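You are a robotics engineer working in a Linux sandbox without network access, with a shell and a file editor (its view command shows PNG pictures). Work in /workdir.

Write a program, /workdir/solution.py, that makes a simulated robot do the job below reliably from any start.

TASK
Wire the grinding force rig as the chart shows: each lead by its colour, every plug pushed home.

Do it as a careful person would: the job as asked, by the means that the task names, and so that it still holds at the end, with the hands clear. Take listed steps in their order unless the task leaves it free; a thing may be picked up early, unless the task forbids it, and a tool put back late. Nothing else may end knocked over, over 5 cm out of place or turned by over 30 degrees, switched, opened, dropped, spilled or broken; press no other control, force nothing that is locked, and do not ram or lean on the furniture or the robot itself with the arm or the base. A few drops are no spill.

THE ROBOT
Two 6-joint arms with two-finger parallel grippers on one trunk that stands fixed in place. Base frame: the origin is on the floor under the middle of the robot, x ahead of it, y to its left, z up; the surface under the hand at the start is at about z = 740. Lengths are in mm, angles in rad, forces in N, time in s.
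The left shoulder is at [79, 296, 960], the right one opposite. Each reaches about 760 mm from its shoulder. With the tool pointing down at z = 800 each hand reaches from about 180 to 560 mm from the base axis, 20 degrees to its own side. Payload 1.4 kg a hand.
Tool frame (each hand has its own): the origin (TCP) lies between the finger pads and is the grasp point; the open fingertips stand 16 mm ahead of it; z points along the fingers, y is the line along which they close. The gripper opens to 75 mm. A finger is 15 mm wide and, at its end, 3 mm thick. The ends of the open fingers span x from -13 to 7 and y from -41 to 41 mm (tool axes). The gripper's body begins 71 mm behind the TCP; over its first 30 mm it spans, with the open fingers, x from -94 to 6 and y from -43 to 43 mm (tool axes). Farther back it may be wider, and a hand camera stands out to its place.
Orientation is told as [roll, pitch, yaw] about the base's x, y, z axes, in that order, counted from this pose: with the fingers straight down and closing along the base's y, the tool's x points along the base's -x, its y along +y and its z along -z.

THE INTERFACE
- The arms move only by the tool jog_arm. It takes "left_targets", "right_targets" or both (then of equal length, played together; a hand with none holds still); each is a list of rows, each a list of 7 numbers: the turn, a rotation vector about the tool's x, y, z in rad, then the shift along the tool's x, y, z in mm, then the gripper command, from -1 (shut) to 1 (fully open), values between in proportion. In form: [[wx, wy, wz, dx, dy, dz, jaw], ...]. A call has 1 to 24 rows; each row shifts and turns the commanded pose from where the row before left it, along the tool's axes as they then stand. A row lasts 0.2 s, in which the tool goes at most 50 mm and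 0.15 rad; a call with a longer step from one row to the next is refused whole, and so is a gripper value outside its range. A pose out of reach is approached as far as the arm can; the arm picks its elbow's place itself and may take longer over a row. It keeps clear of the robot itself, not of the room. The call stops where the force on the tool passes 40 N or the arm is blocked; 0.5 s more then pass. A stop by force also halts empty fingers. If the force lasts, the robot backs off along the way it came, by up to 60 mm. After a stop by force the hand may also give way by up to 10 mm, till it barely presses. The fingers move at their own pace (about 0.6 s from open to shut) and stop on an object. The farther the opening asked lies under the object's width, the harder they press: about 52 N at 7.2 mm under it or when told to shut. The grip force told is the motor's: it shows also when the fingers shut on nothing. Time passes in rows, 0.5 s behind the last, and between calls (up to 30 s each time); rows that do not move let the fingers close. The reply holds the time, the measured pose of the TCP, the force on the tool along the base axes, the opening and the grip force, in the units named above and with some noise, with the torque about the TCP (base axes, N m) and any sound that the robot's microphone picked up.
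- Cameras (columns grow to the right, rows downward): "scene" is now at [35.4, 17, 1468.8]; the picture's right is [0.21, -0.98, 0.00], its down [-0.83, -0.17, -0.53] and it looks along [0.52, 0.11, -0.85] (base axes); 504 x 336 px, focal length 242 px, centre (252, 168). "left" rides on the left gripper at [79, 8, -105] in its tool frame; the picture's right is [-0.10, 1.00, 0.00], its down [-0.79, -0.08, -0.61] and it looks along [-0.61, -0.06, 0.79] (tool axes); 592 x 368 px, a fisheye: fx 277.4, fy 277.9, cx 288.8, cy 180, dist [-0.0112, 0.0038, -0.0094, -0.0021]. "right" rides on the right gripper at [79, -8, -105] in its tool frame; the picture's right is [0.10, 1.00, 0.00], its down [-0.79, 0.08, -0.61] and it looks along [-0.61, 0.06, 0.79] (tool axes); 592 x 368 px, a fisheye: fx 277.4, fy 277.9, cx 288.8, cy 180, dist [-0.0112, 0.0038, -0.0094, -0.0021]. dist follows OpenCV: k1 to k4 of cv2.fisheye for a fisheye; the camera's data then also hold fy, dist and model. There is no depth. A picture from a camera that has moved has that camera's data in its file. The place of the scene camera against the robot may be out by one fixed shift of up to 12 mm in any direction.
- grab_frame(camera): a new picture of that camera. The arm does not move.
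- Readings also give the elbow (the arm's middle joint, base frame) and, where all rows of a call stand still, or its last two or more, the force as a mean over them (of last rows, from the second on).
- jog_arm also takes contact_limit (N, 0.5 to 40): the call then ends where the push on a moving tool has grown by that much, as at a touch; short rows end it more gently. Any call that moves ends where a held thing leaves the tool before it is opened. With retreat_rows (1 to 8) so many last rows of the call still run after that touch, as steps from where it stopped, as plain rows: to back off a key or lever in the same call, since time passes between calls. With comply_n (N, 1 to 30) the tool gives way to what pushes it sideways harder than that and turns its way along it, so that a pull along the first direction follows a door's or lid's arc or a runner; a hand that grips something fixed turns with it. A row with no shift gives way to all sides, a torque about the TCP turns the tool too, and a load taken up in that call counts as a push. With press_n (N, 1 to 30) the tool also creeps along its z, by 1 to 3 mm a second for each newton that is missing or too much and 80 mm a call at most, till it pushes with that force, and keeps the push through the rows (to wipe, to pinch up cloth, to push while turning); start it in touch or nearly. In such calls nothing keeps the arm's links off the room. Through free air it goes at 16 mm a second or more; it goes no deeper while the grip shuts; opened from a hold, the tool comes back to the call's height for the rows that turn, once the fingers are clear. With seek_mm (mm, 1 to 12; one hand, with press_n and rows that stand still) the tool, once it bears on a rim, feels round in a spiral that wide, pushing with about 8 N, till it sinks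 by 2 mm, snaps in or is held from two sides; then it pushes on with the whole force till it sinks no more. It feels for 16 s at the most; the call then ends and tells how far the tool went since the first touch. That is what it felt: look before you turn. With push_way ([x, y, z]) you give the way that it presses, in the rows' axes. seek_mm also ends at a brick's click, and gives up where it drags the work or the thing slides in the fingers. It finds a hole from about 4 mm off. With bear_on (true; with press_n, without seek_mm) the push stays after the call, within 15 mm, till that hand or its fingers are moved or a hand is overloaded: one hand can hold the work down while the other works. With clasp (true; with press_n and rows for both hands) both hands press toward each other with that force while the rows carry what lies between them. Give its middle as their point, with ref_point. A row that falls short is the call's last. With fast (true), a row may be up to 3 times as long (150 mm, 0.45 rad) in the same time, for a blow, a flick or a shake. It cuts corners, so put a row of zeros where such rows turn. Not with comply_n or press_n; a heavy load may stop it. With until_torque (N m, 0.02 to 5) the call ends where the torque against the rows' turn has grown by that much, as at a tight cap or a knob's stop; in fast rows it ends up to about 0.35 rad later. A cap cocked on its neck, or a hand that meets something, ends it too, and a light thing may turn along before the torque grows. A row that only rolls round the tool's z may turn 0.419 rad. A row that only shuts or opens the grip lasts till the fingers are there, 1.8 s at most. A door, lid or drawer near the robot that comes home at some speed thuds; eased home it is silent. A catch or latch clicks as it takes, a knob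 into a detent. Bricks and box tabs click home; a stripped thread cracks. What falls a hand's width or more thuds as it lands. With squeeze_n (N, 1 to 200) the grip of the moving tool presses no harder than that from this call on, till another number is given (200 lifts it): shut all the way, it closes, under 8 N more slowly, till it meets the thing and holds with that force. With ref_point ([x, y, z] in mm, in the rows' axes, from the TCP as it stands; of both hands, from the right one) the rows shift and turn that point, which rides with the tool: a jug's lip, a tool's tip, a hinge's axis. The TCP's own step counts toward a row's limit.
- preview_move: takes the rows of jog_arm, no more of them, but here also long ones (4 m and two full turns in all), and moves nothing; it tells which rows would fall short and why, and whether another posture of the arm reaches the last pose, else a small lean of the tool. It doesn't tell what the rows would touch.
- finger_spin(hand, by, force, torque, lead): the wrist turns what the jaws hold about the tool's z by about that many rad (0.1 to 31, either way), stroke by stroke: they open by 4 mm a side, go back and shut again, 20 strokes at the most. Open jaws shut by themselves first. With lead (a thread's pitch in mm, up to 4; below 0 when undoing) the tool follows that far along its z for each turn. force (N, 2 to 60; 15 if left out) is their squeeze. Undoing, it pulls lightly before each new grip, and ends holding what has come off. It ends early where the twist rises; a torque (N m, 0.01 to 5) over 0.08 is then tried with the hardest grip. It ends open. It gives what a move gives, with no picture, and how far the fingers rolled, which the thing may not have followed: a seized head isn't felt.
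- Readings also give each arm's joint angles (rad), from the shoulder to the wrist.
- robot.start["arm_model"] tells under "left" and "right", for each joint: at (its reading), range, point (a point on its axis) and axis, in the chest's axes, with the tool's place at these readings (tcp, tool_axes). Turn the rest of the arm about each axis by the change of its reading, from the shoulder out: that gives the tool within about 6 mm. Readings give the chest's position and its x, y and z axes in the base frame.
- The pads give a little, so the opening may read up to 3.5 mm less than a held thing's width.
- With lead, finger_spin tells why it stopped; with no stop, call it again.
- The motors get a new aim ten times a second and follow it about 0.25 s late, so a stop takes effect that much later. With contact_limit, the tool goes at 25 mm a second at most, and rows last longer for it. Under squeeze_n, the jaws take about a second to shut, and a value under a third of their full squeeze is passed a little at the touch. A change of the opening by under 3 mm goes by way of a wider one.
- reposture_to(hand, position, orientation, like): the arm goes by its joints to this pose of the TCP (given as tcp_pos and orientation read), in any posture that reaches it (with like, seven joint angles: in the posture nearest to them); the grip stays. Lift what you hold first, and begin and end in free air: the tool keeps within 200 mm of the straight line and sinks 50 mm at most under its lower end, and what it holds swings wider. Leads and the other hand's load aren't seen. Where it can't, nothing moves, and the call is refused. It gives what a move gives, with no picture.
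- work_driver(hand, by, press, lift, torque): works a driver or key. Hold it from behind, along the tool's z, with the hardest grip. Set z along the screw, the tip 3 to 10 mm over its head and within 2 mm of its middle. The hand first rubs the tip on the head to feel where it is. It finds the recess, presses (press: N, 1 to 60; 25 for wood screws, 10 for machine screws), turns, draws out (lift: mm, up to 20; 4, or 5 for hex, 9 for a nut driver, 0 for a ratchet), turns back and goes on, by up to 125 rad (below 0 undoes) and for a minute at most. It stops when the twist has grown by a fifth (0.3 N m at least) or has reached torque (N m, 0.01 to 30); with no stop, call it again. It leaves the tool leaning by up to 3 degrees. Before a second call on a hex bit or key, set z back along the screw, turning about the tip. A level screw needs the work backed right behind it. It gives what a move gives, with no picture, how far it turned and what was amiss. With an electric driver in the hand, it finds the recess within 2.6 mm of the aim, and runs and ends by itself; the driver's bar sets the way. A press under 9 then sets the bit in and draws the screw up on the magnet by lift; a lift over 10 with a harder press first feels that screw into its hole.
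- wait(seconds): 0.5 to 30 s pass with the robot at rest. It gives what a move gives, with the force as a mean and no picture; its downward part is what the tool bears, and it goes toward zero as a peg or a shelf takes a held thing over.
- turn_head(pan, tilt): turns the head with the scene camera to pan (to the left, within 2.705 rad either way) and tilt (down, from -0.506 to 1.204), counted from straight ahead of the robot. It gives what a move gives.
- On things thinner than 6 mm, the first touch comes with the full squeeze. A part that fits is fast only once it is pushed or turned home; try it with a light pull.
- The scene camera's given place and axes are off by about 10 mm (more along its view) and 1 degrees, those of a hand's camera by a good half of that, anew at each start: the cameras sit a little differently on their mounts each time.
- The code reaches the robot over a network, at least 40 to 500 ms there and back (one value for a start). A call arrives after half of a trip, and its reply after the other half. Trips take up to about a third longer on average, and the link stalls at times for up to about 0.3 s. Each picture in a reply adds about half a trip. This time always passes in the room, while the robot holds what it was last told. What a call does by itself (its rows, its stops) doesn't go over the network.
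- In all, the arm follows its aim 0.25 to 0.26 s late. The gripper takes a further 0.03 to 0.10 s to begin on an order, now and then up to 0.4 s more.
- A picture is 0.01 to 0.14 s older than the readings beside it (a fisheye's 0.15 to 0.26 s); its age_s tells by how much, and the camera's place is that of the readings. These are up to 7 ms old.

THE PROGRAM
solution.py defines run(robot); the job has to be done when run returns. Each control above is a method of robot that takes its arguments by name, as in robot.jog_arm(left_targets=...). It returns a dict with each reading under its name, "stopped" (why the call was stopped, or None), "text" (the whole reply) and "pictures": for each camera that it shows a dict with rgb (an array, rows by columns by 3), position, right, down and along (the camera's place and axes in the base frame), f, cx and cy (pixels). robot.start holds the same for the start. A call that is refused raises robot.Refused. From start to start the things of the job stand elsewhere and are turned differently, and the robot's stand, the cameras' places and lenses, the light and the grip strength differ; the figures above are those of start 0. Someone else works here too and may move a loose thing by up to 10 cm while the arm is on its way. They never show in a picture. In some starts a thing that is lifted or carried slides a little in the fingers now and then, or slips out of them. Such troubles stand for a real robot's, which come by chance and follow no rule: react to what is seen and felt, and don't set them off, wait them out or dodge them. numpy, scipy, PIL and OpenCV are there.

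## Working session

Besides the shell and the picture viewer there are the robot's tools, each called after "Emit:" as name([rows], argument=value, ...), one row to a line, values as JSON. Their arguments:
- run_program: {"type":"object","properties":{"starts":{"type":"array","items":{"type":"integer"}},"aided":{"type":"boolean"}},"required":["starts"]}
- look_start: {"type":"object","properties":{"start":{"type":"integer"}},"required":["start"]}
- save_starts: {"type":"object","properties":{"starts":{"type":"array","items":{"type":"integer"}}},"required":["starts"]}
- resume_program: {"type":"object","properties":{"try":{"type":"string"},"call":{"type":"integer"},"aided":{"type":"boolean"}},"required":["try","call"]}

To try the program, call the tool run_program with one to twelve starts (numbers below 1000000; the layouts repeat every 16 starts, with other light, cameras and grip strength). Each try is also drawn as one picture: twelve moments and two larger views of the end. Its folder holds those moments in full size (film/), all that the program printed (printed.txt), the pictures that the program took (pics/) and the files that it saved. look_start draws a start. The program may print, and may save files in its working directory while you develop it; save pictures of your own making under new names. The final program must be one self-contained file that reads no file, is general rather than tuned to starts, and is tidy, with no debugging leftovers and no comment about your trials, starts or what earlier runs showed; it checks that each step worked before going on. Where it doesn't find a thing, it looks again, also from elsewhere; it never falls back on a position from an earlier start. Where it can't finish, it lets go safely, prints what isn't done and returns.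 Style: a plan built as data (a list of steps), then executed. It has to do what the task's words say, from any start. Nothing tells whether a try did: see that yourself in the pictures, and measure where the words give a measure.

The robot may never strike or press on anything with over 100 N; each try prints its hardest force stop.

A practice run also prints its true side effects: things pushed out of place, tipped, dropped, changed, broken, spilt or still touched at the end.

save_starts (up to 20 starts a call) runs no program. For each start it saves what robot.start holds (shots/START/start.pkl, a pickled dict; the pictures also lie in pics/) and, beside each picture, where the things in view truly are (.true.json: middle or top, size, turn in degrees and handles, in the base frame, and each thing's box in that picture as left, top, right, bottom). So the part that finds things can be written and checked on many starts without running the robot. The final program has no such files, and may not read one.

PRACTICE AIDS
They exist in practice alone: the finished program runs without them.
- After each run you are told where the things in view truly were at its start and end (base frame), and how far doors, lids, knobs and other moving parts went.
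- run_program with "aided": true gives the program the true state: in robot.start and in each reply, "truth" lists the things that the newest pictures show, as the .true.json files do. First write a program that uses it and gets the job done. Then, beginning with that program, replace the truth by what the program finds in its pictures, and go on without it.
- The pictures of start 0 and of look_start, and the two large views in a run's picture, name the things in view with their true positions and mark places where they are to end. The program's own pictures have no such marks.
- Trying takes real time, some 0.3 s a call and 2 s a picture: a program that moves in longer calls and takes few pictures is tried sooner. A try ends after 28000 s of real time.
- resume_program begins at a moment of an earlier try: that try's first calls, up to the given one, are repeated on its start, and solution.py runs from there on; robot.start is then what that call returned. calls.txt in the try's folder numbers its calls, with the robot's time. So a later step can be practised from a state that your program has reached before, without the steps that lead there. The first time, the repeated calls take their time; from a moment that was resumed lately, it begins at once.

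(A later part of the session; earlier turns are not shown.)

View /workdir/v/a.png

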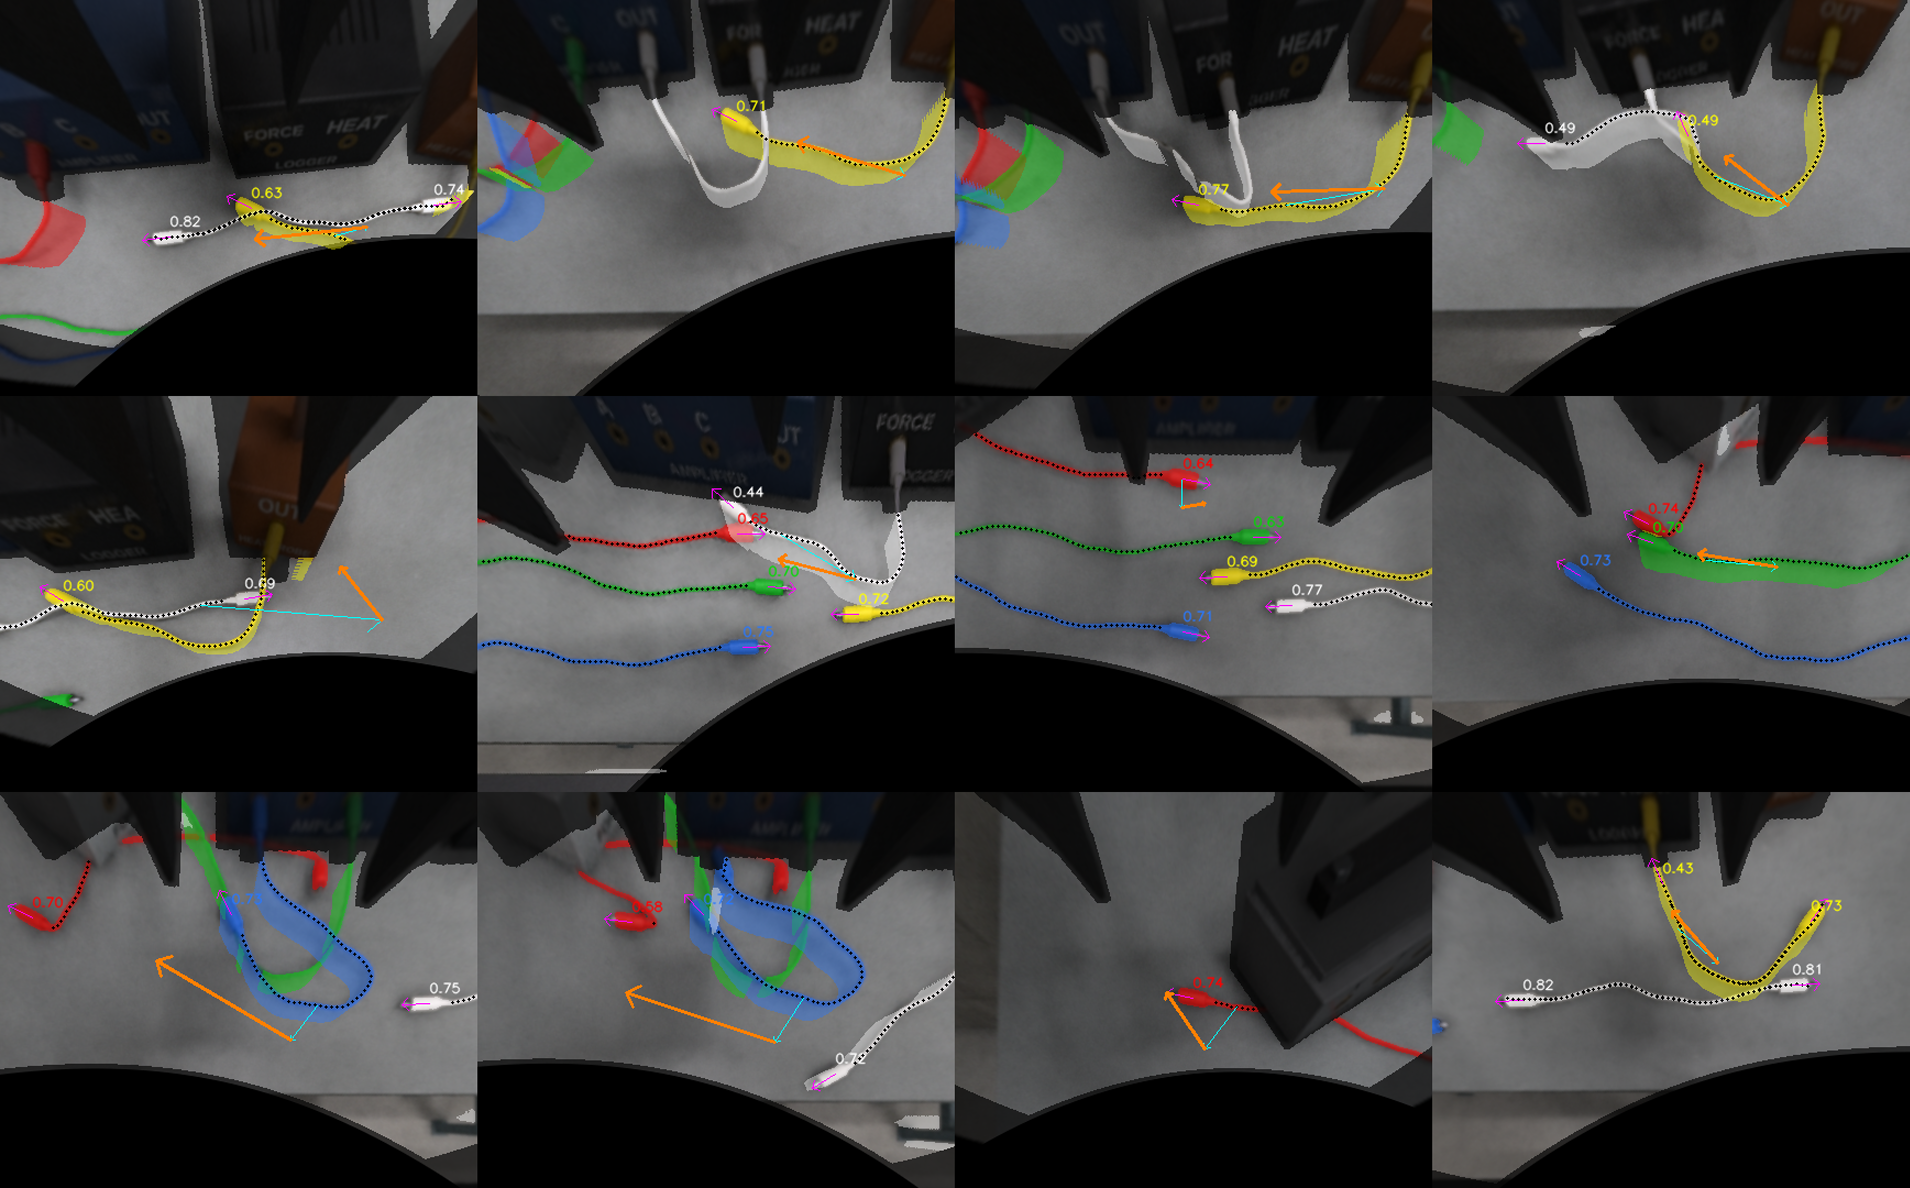

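```bash
cd /workdir && ls && wc -l src/*.py && cat src/p0_head.py src/p1_arm.py
```

```text
dev.py
ed.py
mk.sh
mont.py
old
pics
runs
shots
show.py
show2.py
solution.py
src
src_v1
src_v2
start0
t_c.py
t_f.py
t_h.py
t_h2.py
t_id.py
t_id2.py
t_l.py
t_m.py
t_n.py
t_o.py
t_p.py
t_q.py
t_r.py
t_s.py
t_sh.py
v
   12 src/e_collect.py
   14 src/e_id.py
   16 src/e_log.py
    9 src/e_try.py
   84 src/p0_head.py
  204 src/p1_arm.py
   94 src/p2_view.py
  113 src/p3_rings.py
  167 src/p4_rig.py
  245 src/p5_leads.py
  620 src/p6_job.py
 1578 total
"""Wire the grinding force rig as its chart shows.

Lengths are in mm, angles in rad, forces in N, all in the robot's base frame.
"""
from collections import namedtuple
from contextlib import suppress
from itertools import product

import cv2
import numpy as np
from scipy.optimize import least_squares, minimize
from scipy.spatial.transform import Rotation

UP = np.array([0.0, 0.0, 1.0])
TABLE = 740.0

# The chart: each lead's two sockets, the left one first.
CHART = {
    "red": (("force plate", "X"), ("amplifier", "B")),
    "green": (("force plate", "Y"), ("amplifier", "C")),
    "blue": (("force plate", "Z"), ("amplifier", "A")),
    "white": (("amplifier", "OUT"), ("logger", "FORCE")),
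    "yellow": (("logger", "HEAT"), ("heat probe", "OUT")),
}

# The rig from left to right: box size, and each socket's place to the right of the front's middle.
Box = namedtuple("Box", "width depth height sockets")
RIG = {
    "force plate": Box(170, 110, 99, {"X": -45, "Y": 0, "Z": 45}),
    "amplifier": Box(220, 180, 85, {"A": -80, "B": -35, "C": 10, "OUT": 80}),
    "logger": Box(150, 120, 85, {"FORCE": -35, "HEAT": 35}),
    "heat probe": Box(90, 90, 70, {"OUT": 0}),
}
SOCKET_Z = TABLE + 40
DEVICES_OF = {"left": ("force plate", "amplifier"), "right": ("heat probe", "logger", "amplifier")}


class Trouble(Exception):
    """A step did not work."""


# ---------------------------------------------------------------- geometry

def unit(v):
    return v / (np.linalg.norm(v, axis=-1, keepdims=True) + 1e-12)


def wrap(angle):
    return (angle + np.pi) % (2 * np.pi) - np.pi


def heading(yaw):
    return np.array([np.cos(yaw), np.sin(yaw), 0.0])


def rightward(yaw):
    return heading(yaw - np.pi / 2)


def bearing(v):
    return np.arctan2(v[..., 1], v[..., 0])


def apart(a, b):
    """Distance seen from above."""
    return np.linalg.norm(a[..., :2] - b[..., :2], axis=-1)


def turn(rotvec):
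    return Rotation.from_rotvec(rotvec).as_matrix()


def turn_between(a, b):
    """Rotation vector, in the base frame, that takes orientation a to b."""
    return Rotation.from_matrix(b @ a.T).as_rotvec()


FINGERS_DOWN = np.diag([-1.0, 1.0, -1.0])


def attitude(yaw, pitch=0.0, roll=0.0):
    """Tool axes: fingers swung forward by pitch, rolled about the heading, facing yaw."""
    return Rotation.from_euler("yxz", [-pitch, roll, yaw]).as_matrix() @ FINGERS_DOWN


# ---------------------------------------------------------------- arms

# Sections of a finger along the tool's z: (z, x of its front edge, thickness); its rear edge is at x = 5.5.
FINGER = ((16, -4.5, 2.5), (-4, -32, 5.9), (-45, -62, 32))
JOINTS = [0, 1, 3, 4, 5, 6]
STIFFNESS = np.array([80.0, 80.0, 80.0, 10.0, 10.0, 10.0])  # N m / rad
# What the readings leave out, with usual values and their spread: each joint's offset, sag (rad / N m)
# and backlash; the camera's shift and turn on its mount; the arm's height.
OFFSET, SAG, BACKLASH = slice(0, 6), slice(6, 12), slice(12, 18)
MOUNT_SHIFT, MOUNT_TURN, HEIGHT = slice(18, 21), slice(21, 24), 24
ERROR_USUAL = np.r_[np.zeros(6), 0.05 / STIFFNESS, np.array([1.5, 0.4, 0.4, 1.2, 1.2, 1.3]) / 1000, np.zeros(6), 4.8]
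ERROR_SPREAD = np.r_[np.repeat([0.01, 0.05], 3), 0.015 / STIFFNESS, np.full(6, 0.0006), np.repeat([6, 0.012], 3), 1.5]


class Chain:
    """Kinematics of one arm; forward() also takes stacks of joint vectors."""

    def __init__(self, start, side):
        model, chest = start["arm_model"][side], np.array(start["chest position"])
        self.home = np.array(model["at"])[JOINTS]
        self.limits = np.array(model["range"])[JOINTS]
        self.points = np.array(model["point"])[JOINTS] + chest
        self.axes = unit(np.array(model["axis"])[JOINTS])
        self.cross = np.array([np.cross(np.eye(3), axis) for axis in self.axes])
        self.tcp = np.array(model["tcp"]) + chest
        self.tool = Rotation.from_matrix(np.array(model["tool_axes"]).T).as_matrix()

    def forward(self, q):
        """TCP, tool axes, and each joint's axis and point."""
        angle = (q - self.home)[..., None, None]
        turns = np.eye(3) + np.sin(angle) * self.cross + (1 - np.cos(angle)) * (self.cross @ self.cross)
        rot = np.broadcast_to(np.eye(3), turns.shape[:-3] + (3, 3))
        shift, axes, points = 0.0, [], []
        for j in range(6):
            axes.append(rot @ self.axes[j])
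            points.append(rot @ self.points[j] + shift)
            rot = rot @ turns[..., j, :, :]
            shift = points[-1] - rot @ self.points[j]
        return rot @ self.tcp + shift, rot @ self.tool, np.stack(axes, -2), np.stack(points, -2)

    def weight_torque(self, q):
        """Rough torque (N m) of the links' weight on each joint."""
        tcp, rot, axes, points = self.forward(q)
        masses = [(1, 1.0, points[..., 2, :]), (2, 1.0, points[..., 3, :]),
                  (5, 1.0, tcp + rot @ np.array([-40.0, 0.0, -120.0]))]
        torque = 0.0
        for last_joint, kg, centre in masses:
            moment = np.cross(centre[..., None, :] - points, -0.00981 * kg * UP)
            torque = torque + (moment * axes).sum(-1) * (np.arange(6) <= last_joint)
        return torque

    def inverse(self, p, rot, q):
        """Joints near q for this pose, and how far (mm) they miss it."""
        weight = np.repeat([1.0, 200.0], 3)
        for _ in range(40):
            at, now, axes, points = self.forward(q)
            error = np.r_[p - at, turn_between(now, rot)] * weight
            if np.linalg.norm(error) < 0.005:
                break
            jac = np.hstack([np.cross(axes, at - points), axes]).T * weight[:, None]
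            step = np.linalg.solve(jac.T @ jac + 10 * np.eye(6), jac.T @ error)
            q = np.clip(q + step * min(1.0, 0.4 / (abs(step).max() + 1e-9)), *self.limits.T)
        return q, np.linalg.norm(error)


class Arm:
    """One arm, moved in true coordinates by way of its calibrated errors."""

    def __init__(self, robot, side):
        self.robot, self.side = robot, side
        self.chain = Chain(robot.start, side)
        self.sign = 1 if side == "left" else -1
        # Joint offsets turn the hand, but hardly shift it in the middle of its workspace.
        self.middle = np.array([420.0, self.sign * 280, 820])
        self.middle_q = self.chain.inverse(self.middle, FINGERS_DOWN, self.chain.home)[0]
        self.errors = ERROR_USUAL.copy()
        self.opening = 75.0
        self.snapped = False
        self.q, self.slack = self.chain.home, np.zeros(6)
        self.take_reply(robot.start)
        self.command = self.reading
        picture = robot.start["pictures"][side]
        p, rot = self.reading
        self.mount = rot.T @ (picture["position"] - p), rot.T @ camera_axes(picture)

    def take_reply(self, reply):
        self.reply = reply
        rot = Rotation.from_euler("xyz", reply[self.side + "_orientation"]).as_matrix() @ FINGERS_DOWN
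        self.reading = np.array(reply[self.side + "_tcp_pos"]), rot
        self.pass_through(self.chain.inverse(*self.reading, np.array(reply[self.side + "_joint angles"])[JOINTS])[0])
        self.width = reply[self.side + "_width"]

    def pass_through(self, q):
        """Note that the motors have turned to q, and which way their backlash is taken up (-1 to 1)."""
        self.slack = np.clip(self.slack + (q - self.q) / 0.0015, -1, 1)
        self.q = q

    def bend(self, q, slack, errors):
        return errors[OFFSET] + errors[SAG] * self.chain.weight_torque(q) - errors[BACKLASH] * slack

    def shift(self, errors):
        return self.middle - self.chain.forward(self.middle_q + errors[OFFSET])[0] + errors[HEIGHT] * UP

    def tool_pose(self, q, slack, errors):
        p, rot = self.chain.forward(q + self.bend(q, slack, errors))[:2]
        return p + self.shift(errors), rot

    def camera_mount(self, errors):
        return self.mount[0] + errors[MOUNT_SHIFT], self.mount[1] @ turn(errors[MOUNT_TURN])

    def camera_pose(self, q, slack, errors):
        p, rot = self.tool_pose(q, slack, errors)
        place, axes = self.camera_mount(errors)
        return p + rot @ place, rot @ axes

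    @property
    def pose(self):
        return self.tool_pose(self.q, self.slack, self.errors)

    def where(self, point):
        p, rot = self.pose
        return p + rot @ point

    def solve(self, p, rot, slack=0.0, exact=True):
        """Joint readings at which the tool truly has this pose (or nearly, if not exact); None if out of reach."""
        bent, miss = self.chain.inverse(p - self.shift(self.errors), rot, self.chain.home)
        q = bent
        for _ in range(3):
            q = bent - self.bend(q, slack, self.errors)
        within = np.clip(q, *(self.chain.limits + [0.06, -0.06]).T)
        return within if miss + 100 * abs(q - within).max() < (0.5 if exact else 15) else None

    def aim(self, p, rot, slack=0.0, exact=True):
        q = self.solve(p, rot, slack, exact)
        if q is None:
            raise Trouble(f"the {self.side} arm does not reach {np.round(p)}")
        return q

    def lead_for(self, q, force, point):
        """How far the soft joints' aim has to lead for a force at a point of the tool."""
        p, rot, axes, points = self.chain.forward(q)
        return np.cross(axes, p + rot @ point - points) @ force / 1000 / STIFFNESS

    def play(self, poses, step=48.0):
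        """Go straight through poses of the motors' own frame; return why the call stopped, if it did."""
        rows, (p0, rot0) = [], self.command
        jaw = float(np.clip(self.opening / 37.5 - 1, -1, 1))
        for p, rot in poses:
            spin = turn_between(rot0, rot)
            count = int(max(np.linalg.norm(p - p0) / step, np.linalg.norm(spin) / 0.14)) + 1
            for k in range(count):
                axes = turn(spin * k / count) @ rot0
                rows.append([*map(float, spin @ axes / count), *map(float, (p - p0) @ axes / count), jaw])
            p0, rot0 = p, rot
        for first in range(0, len(rows), 24):
            self.take_reply(self.robot.jog_arm(**{self.side + "_targets": rows[first:first + 24]}))
            self.snapped |= "snap" in self.reply["text"]
            for l in self.reply["text"].split("\n"): #D
                if "heard" in l or "stopped" in l: print("      !", self.robot.n, l) #D
            if self.reply["stopped"]:
                self.command = self.reading
                return self.reply["stopped"]
        self.command = p0, rot0
        return None

    def trace(self, targets, step=48.0):
        """Aim the motors at one joint target after the other."""
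        return self.play([self.chain.forward(q)[:2] for q in targets], step)

    def go(self, *poses, rest=1, step=35.0):
        targets = [self.aim(*pose, exact=False) for pose in poses]
        for q in targets[:-1]:
            self.pass_through(q)
        if self.trace(targets + targets[-1:] * rest, step):
            raise Trouble(f"the {self.side} arm was stopped: {self.reply['stopped']}")

    def creep(self, point, goal, way, gaps):
        """Bring a point of the tool toward a goal in short straight steps, each mending the last one's error.

        Returns how far the point is then short of its last aim, and how far aside of it.
        """
        for last, gap in zip([np.inf, *gaps], gaps):
            error = goal - gap * way - self.where(point)
            ahead = error @ way
            step = min(ahead, last - gap + 1) * way + 0.85 * (error - ahead * way)
            if self.play([(self.command[0] + step * min(1.0, 25 / np.linalg.norm(step)), self.command[1])]):
                raise Trouble(f"the {self.side} arm was stopped: {self.reply['stopped']}")
        error = goal - gaps[-1] * way - self.where(point)
        return error @ way, np.linalg.norm(np.cross(error, way))

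    def set_opening(self, opening):
        """Open or shut the fingers; a stop by force halts them, so they are told again."""
        self.opening = opening
        for _ in range(3):
            if not self.play([self.command] * 2):
                break

    def look(self):
        picture = self.robot.grab_frame(camera=self.side)["pictures"][self.side]
        rot = camera_axes(picture) @ self.mount[1].T
        q = self.chain.inverse(picture["position"] - rot @ self.mount[0], rot, self.q)[0]
        return View(picture, self, q, self.slack)
```

```bash
cd /workdir && cat src/p5_leads.py
```

```text
# ---------------------------------------------------------------- finding leads

BARREL_RADIUS, BARREL_HALF, PIN_TIP, BOOT_END = 6.0, 15.0, 25.0, 25.0  # a plug, from its barrel's middle
LYING_Z = TABLE + BARREL_RADIUS
BENCH_EDGE = 210.0
YAWS = np.linspace(-np.pi, np.pi, 48, endpoint=False)
AHEAD = np.array([heading(yaw) for yaw in YAWS])

Plug = namedtuple("Plug", "centre yaw score covered", defaults=[False])


def colour_share(rgb, colour):
    """From 0 to 1: how much of each pixel has this strong colour, whatever the light on it."""
    red, green, blue = np.moveaxis(rgb, -1, 0)
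    excess, full = {
        "red": (red - np.maximum(1.5 * green - 0.5 * blue, blue), 0.62),
        "green": (green - np.maximum(red, blue), 0.42),
        "blue": (blue - np.maximum(red, green), 0.42),
        "yellow": (np.minimum(red, 1.3 * green) - blue - np.maximum(green - red, 0), 0.62),
    }[colour]
    return np.clip(excess / (rgb.max(-1) + 12) / full, 0, 1)


def cylinder(centre, axis, radius, start, end):
    """Points on both rims of a cylinder."""
    side = unit(np.cross(axis, UP + [0.01, 0, 0]))
    angles = np.linspace(0, 2 * np.pi, 20, endpoint=False)[:, None]
    rim = centre + radius * (np.cos(angles) * side + np.sin(angles) * np.cross(side, axis))
    return np.vstack([rim + start * axis, rim + end * axis])


class Bench:
    """A hand camera's picture laid flat on the bench, as a map of each lead's colour."""

    def __init__(self, view, rig, middle, reach, step=1.0):
        self.view, self.step = view, step
        self.corner = np.array([middle[0] - reach, middle[1] - reach, LYING_Z])
        steps = np.arange(0, 2 * reach, step)
        points = plane_grid(self.corner, heading(0), heading(np.pi / 2), steps, steps)
        covered = cv2.dilate(np.maximum(rig.hidden(view), self.fingers()), np.ones((7, 7)))
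        self.seen = view.shows(points) & (view.sample(points, covered) < 0.5)
        self.rgb = view.sample(points)
        self.maps = {colour: colour_share(self.rgb, colour) * self.seen for colour in CHART if colour != "white"}
        self.maps["white"] = self.white_share()
        self.hanging = set(rig.plugged.values())
        self.covers = {colour: self.cover(colour) for colour in CHART}

    def fingers(self):
        view = self.view
        mask = np.zeros(view.rgb.shape[:2], np.float32)
        place, axes = view.arm.camera_mount(view.arm.errors)
        for side in (-1, 1):
            for parts in (FINGER[:2], FINGER[1:]):
                points = np.array([[x, side * (view.opening / 2 + y), z] for z, front, thick in parts
                                   for x in (5.5, front) for y in (0, thick)])
                cv2.fillConvexPoly(mask, cv2.convexHull(np.round(view.lens((points - place) @ axes)).astype(np.int32)), 1.0)
        return mask

    def white_share(self):
        """White is what is narrow and much lighter than the bench round it."""
        grey, seen = self.rgb.min(-1) + 6, self.seen.astype(np.float32)
        light, weight = (cv2.GaussianBlur(image, (0, 0), 12 / self.step) for image in (grey * seen, seen))
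        bench = np.where(self.seen, grey, light / (weight + 1e-6))
        bench = cv2.resize(bench, None, fx=0.5, fy=0.5, interpolation=cv2.INTER_AREA)
        bench = cv2.medianBlur(bench.clip(0, 255).astype(np.uint8), int(22 / self.step) | 1)
        excess = (grey / np.maximum(cv2.resize(bench, grey.shape[::-1]), 25) - 1) * seen
        top = cv2.dilate(cv2.GaussianBlur(excess, (0, 0), 1.0 / self.step), np.ones((int(7 / self.step) | 1,) * 2))
        return np.clip((excess / np.maximum(top, 0.4) - 0.25) / 0.5, 0, 1)

    def cover(self, colour):
        """Mask of where a lead may be. A plugged one hangs in the air, nearer to the camera than the map has it."""
        _, labels, stats, _ = cv2.connectedComponentsWithStats((self.maps[colour] > 0.5).astype(np.uint8))
        large = stats[:, cv2.CC_STAT_AREA] * self.step ** 2 > (110 if colour == "white" else 20)
        mask = (large[labels] & (labels > 0)).astype(np.uint8)
        heights = np.arange(0, 38 if colour in self.hanging else 1, 3)
        nadir, scales = self.cells(self.view.place), 1 - heights / (self.view.place[2] - LYING_Z)
        return np.max([cv2.warpAffine(mask, np.c_[k * np.eye(2), (1 - k) * nadir], mask.shape) for k in scales], 0)

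    def others(self, colour, among=CHART):
        return np.max([self.covers[other] * (other != colour and other in among) for other in CHART], 0)

    def cells(self, points):
        return (points[..., :2] - self.corner[:2]) / self.step

    def at(self, image, points, outside=0):
        """Values of a map at a two-dimensional array of points."""
        columns, rows = np.moveaxis(self.cells(points).astype(np.float32), -1, 0)
        return cv2.remap(np.asarray(image, np.float32), columns, rows, cv2.INTER_LINEAR, borderValue=outside)

    def silhouette(self, centre, yaw):
        """Outlines, in cells, of the barrel and the boot of a plug that lies there."""
        place = self.view.place
        for shape in ((BARREL_RADIUS, -BARREL_HALF, BARREL_HALF), (3.5, -BOOT_END, -BARREL_HALF)):
            rays = cylinder(centre, heading(yaw), *shape) - place
            yield self.cells(place + rays * (LYING_Z - place[2]) / rays[:, 2:])

    def fit_plug(self, colour, centre, yaw):
        """The plug whose outline fits best near this guess; its score tells how well."""
        half = int(56 / self.step)
        corner = np.round(self.cells(centre)).astype(int) - half
        shape = (2 * half + 1,) * 2
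        columns, rows = np.meshgrid(*(np.arange(shape[0], dtype=np.float32) + np.float32(c) for c in corner))
        share, seen = (cv2.remap(image.astype(np.float32), columns, rows, cv2.INTER_NEAREST)
                       for image in (self.maps[colour], self.seen))
        gain = share - 0.1 - 0.4 * seen

        def mask(x):
            barrel, boot = self.silhouette(centre + [x[0], x[1], 0], yaw + x[2] / 20)
            return np.maximum(outline(barrel, corner, shape), outline(boot, corner, shape))

        x = minimize(lambda x: -(mask(x) * gain).sum(), np.zeros(3), method="Nelder-Mead",
                     options={"initial_simplex": np.vstack([np.zeros(3), 3 * np.eye(3)]), "xatol": 0.1, "fatol": 1e9}).x
        inside = mask(x)
        rim = cv2.dilate(inside, np.ones((int(6 / self.step) * 2 + 1,) * 2)) - inside
        score = (inside * share).sum() / (inside.sum() + 1) - (rim * (share + 0.5 - 0.5 * seen)).sum() / (rim.sum() + 1)
        return Plug(centre + [x[0], x[1], 0], wrap(yaw + x[2] / 20), score)

    def clutter(self, colour, spot, yaw, opening, radius, ahead):
        """Area (mm2) of other cables at a part of a lead, where the fingers would catch them."""
        along, across = np.arange(-16, ahead + 1.0), np.arange(-opening / 2 - 4, opening / 2 + 4.1)
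        points = plane_grid(spot, rightward(yaw), heading(yaw), across, along)
        own = self.at(self.maps[colour], points) * (abs(across) > radius + 5.5)
        return (np.maximum(self.at(self.others(colour), points), own) > 0.5).sum()

    def room(self, taken):
        """Map of the distance to a mask."""
        return cv2.distanceTransform((taken == 0).astype(np.uint8), cv2.DIST_L2, 3) * self.step

    def headroom(self, colour, spots):
        """For each of a row of spots, how far aside of it the nearest other lead hangs."""
        return self.at(self.room(self.others(colour, self.hanging)), spots[None], 1000)[0]

    def beyond(self, colour, spot, reach):
        """Mask of a lead but for its part within reach of a spot."""
        (rows, columns), (column, row) = np.indices(self.seen.shape), self.cells(spot)
        return (self.maps[colour] > 0.5) & (np.hypot(columns - column, rows - row) * self.step > reach)

    def peaks(self, colour, blur, spacing):
        """Spots where a colour lies thickest, the thickest first."""
        thick = cv2.GaussianBlur(self.maps[colour].astype(np.float32), (0, 0), blur / self.step)
        cells = np.argwhere((thick > 0.42) & (thick == cv2.dilate(thick, np.ones((int(spacing / self.step),) * 2))))
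        return [self.corner + np.array([column, row, 0]) * self.step
                for row, column in sorted(cells, key=lambda cell: -thick[tuple(cell)])]

    def round_about(self, colour, spot, forward, sideways):
        """Mean of a colour over a pattern of points, for each of the pattern's turns about a spot."""
        spokes = [AHEAD * f + np.cross(AHEAD, UP) * s for f in forward for s in sideways]
        return self.at(self.maps[colour], spot + np.stack(spokes, 1)).mean(1)

    def cable(self, colour, spot, yaw):
        """A cable's course from a spot on, followed in steps of 6 mm and across short gaps."""
        course, lost = [spot], 0
        while lost < 6 and len(course) < 75:
            fits = self.round_about(colour, course[-1], (4, 8, 12), (-1.5, 0, 1.5)) - 0.25 * wrap(YAWS - yaw) ** 2
            yaw = YAWS[fits.argmax()]
            course.append(course[-1] + 6 * heading(yaw))
            lost = 0 if fits.max() > 0.3 else lost + 1
        return np.array(course[:len(course) - lost])

    def tail(self, colour, plug):
        """The cable's course from a plug on."""
        return self.cable(colour, plug.centre - BOOT_END * heading(plug.yaw), plug.yaw + np.pi)

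    def courses(self, colour):
        """The stretches of a lead's cable that are in view."""
        found = []
        for spot in self.peaks(colour, 2.0, 20)[:20]:
            if spot[0] > BENCH_EDGE and all(apart(course, spot).min() > 10 for course in found):
                yaw = YAWS[self.round_about(colour, spot, (-12, -6, 6, 12), (-1, 1)).argmax()]
                found.append(np.vstack([self.cable(colour, spot, yaw + np.pi)[:0:-1], self.cable(colour, spot, yaw)]))
        return [course for course in found if len(course) > 10]

    def plugs(self, colour):
        """The loose plugs of a colour, the clearest first."""
        found = []
        for spot in self.peaks(colour, 5.5, 25)[:6]:
            fits = (self.round_about(colour, spot, (-12, -6, 6, 12), (-3, 3))
                    + self.round_about(colour, spot, (-25, -30, -35, -40), (-1, 1))
                    - self.round_about(colour, spot, (32, 37, 42), (-1, 1))
                    - self.round_about(colour, spot, (-8, 0, 8), (-12, 12)))
            plug = self.fit_plug(colour, spot, YAWS[fits.argmax()])
            onward = self.round_about(colour, plug.centre + 15 * heading(plug.yaw), (15, 19, 23), (0,))
            top = plane_grid(plug.centre, rightward(plug.yaw), heading(plug.yaw), np.arange(-4, 5), np.arange(-20, 12))
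            plug = plug._replace(score=plug.score - 0.2 * onward[abs(wrap(YAWS - plug.yaw)) < 1].max(),
                                 covered=self.at(self.others(colour), top).mean() > 0.06)
            new = all(apart(plug.centre, other.centre) > 14 for other in found)
            if new and plug.score > 0.42 and plug.centre[0] > BENCH_EDGE:
                found.append(plug)
        return sorted(found, key=lambda plug: -plug.score)

    def shows(self, spot):
        steps = np.arange(-30, 31, 10)
        return self.at(self.seen, plane_grid(spot, heading(0), rightward(0), steps, steps)).mean() > 0.95


class Hold(namedtuple("Hold", "centre pitch")):
    """A plug in the fingers: its barrel's middle in the tool frame, and the hand's pitch at which it is level."""

    @property
    def axis(self):
        return attitude(0, self.pitch)[0]

    @property
    def tip(self):
        return self.centre + PIN_TIP * self.axis

    def pose(self, tip, yaw, roll=0.0, nod=0.0):
        rot = attitude(yaw, self.pitch + nod, roll)
        return tip - rot @ self.tip, rot

    def as_seen(self, view):
        """The hold that this picture shows: from the top of the barrel's front rim and the bottom of its rear rim."""
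        place, axes = view.arm.camera_mount(view.arm.errors)
        upward, shifts = attitude(0, self.pitch)[2], np.arange(-7, 7.01, 0.25)

        def edge(along, radius, angles):
            spokes = np.cos(angles)[:, None] * upward + np.sin(angles)[:, None] * [0, 1, 0]
            centres = self.centre + along * self.axis + shifts[:, None, None] * upward - place
            inner, outer = (np.log(view.sample(view.place + (centres + r * spokes) @ axes @ view.axes.T) + 15)
                            for r in (radius - 0.8, radius + 0.8))
            contrast = np.linalg.norm(2 * (inner - outer) - (inner - outer).mean(-1, keepdims=True), axis=-1)
            return np.sort(contrast, 1)[:, :len(angles) * 2 // 3].mean(1) - 0.003 * shifts ** 2

        sector = np.linspace(0.3, 1.1, 8)
        scores = (edge(BARREL_HALF, BARREL_RADIUS, np.linspace(-0.9, 0.9, 13))[:, None]
                  + edge(-BARREL_HALF, BARREL_RADIUS + 1, np.pi + np.r_[-sector, sector])
                  - 0.012 * (shifts[:, None] - shifts) ** 2)
        front, rear = shifts[list(np.unravel_index(scores.argmax(), scores.shape))]
        print('   hold', front, rear, round(scores.max(), 2)) #D
        if scores.max() < 0.22:
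            raise Trouble("the plug does not sit in the fingers")
        return Hold(self.centre + (front + rear) / 2 * upward, self.pitch - np.arctan2(front - rear, 2 * BARREL_HALF))


def seated(view, point, yaw, colour):
    """Whether this picture shows a plug of this colour in the socket at that point."""
    barrel = view.sample(plane_grid(point, rightward(yaw), -heading(yaw), np.arange(-8, 9), np.arange(8, 28, 2)))
    if colour == "white":
        share = (barrel.min(-1) > 0.75 * barrel.max(-1)) & (barrel.min(-1) > 0.8 * np.median(view.rgb))
    else:
        share = colour_share(barrel, colour) > 0.4
    ring = ring_near(view, point, yaw, 4) #D
    print('   seated', colour, round(share.mean(), 2), round(view.ring_score, 2)) #D
    return share.mean() > 0.25 and ring_near(view, point, yaw, 4) is None
```

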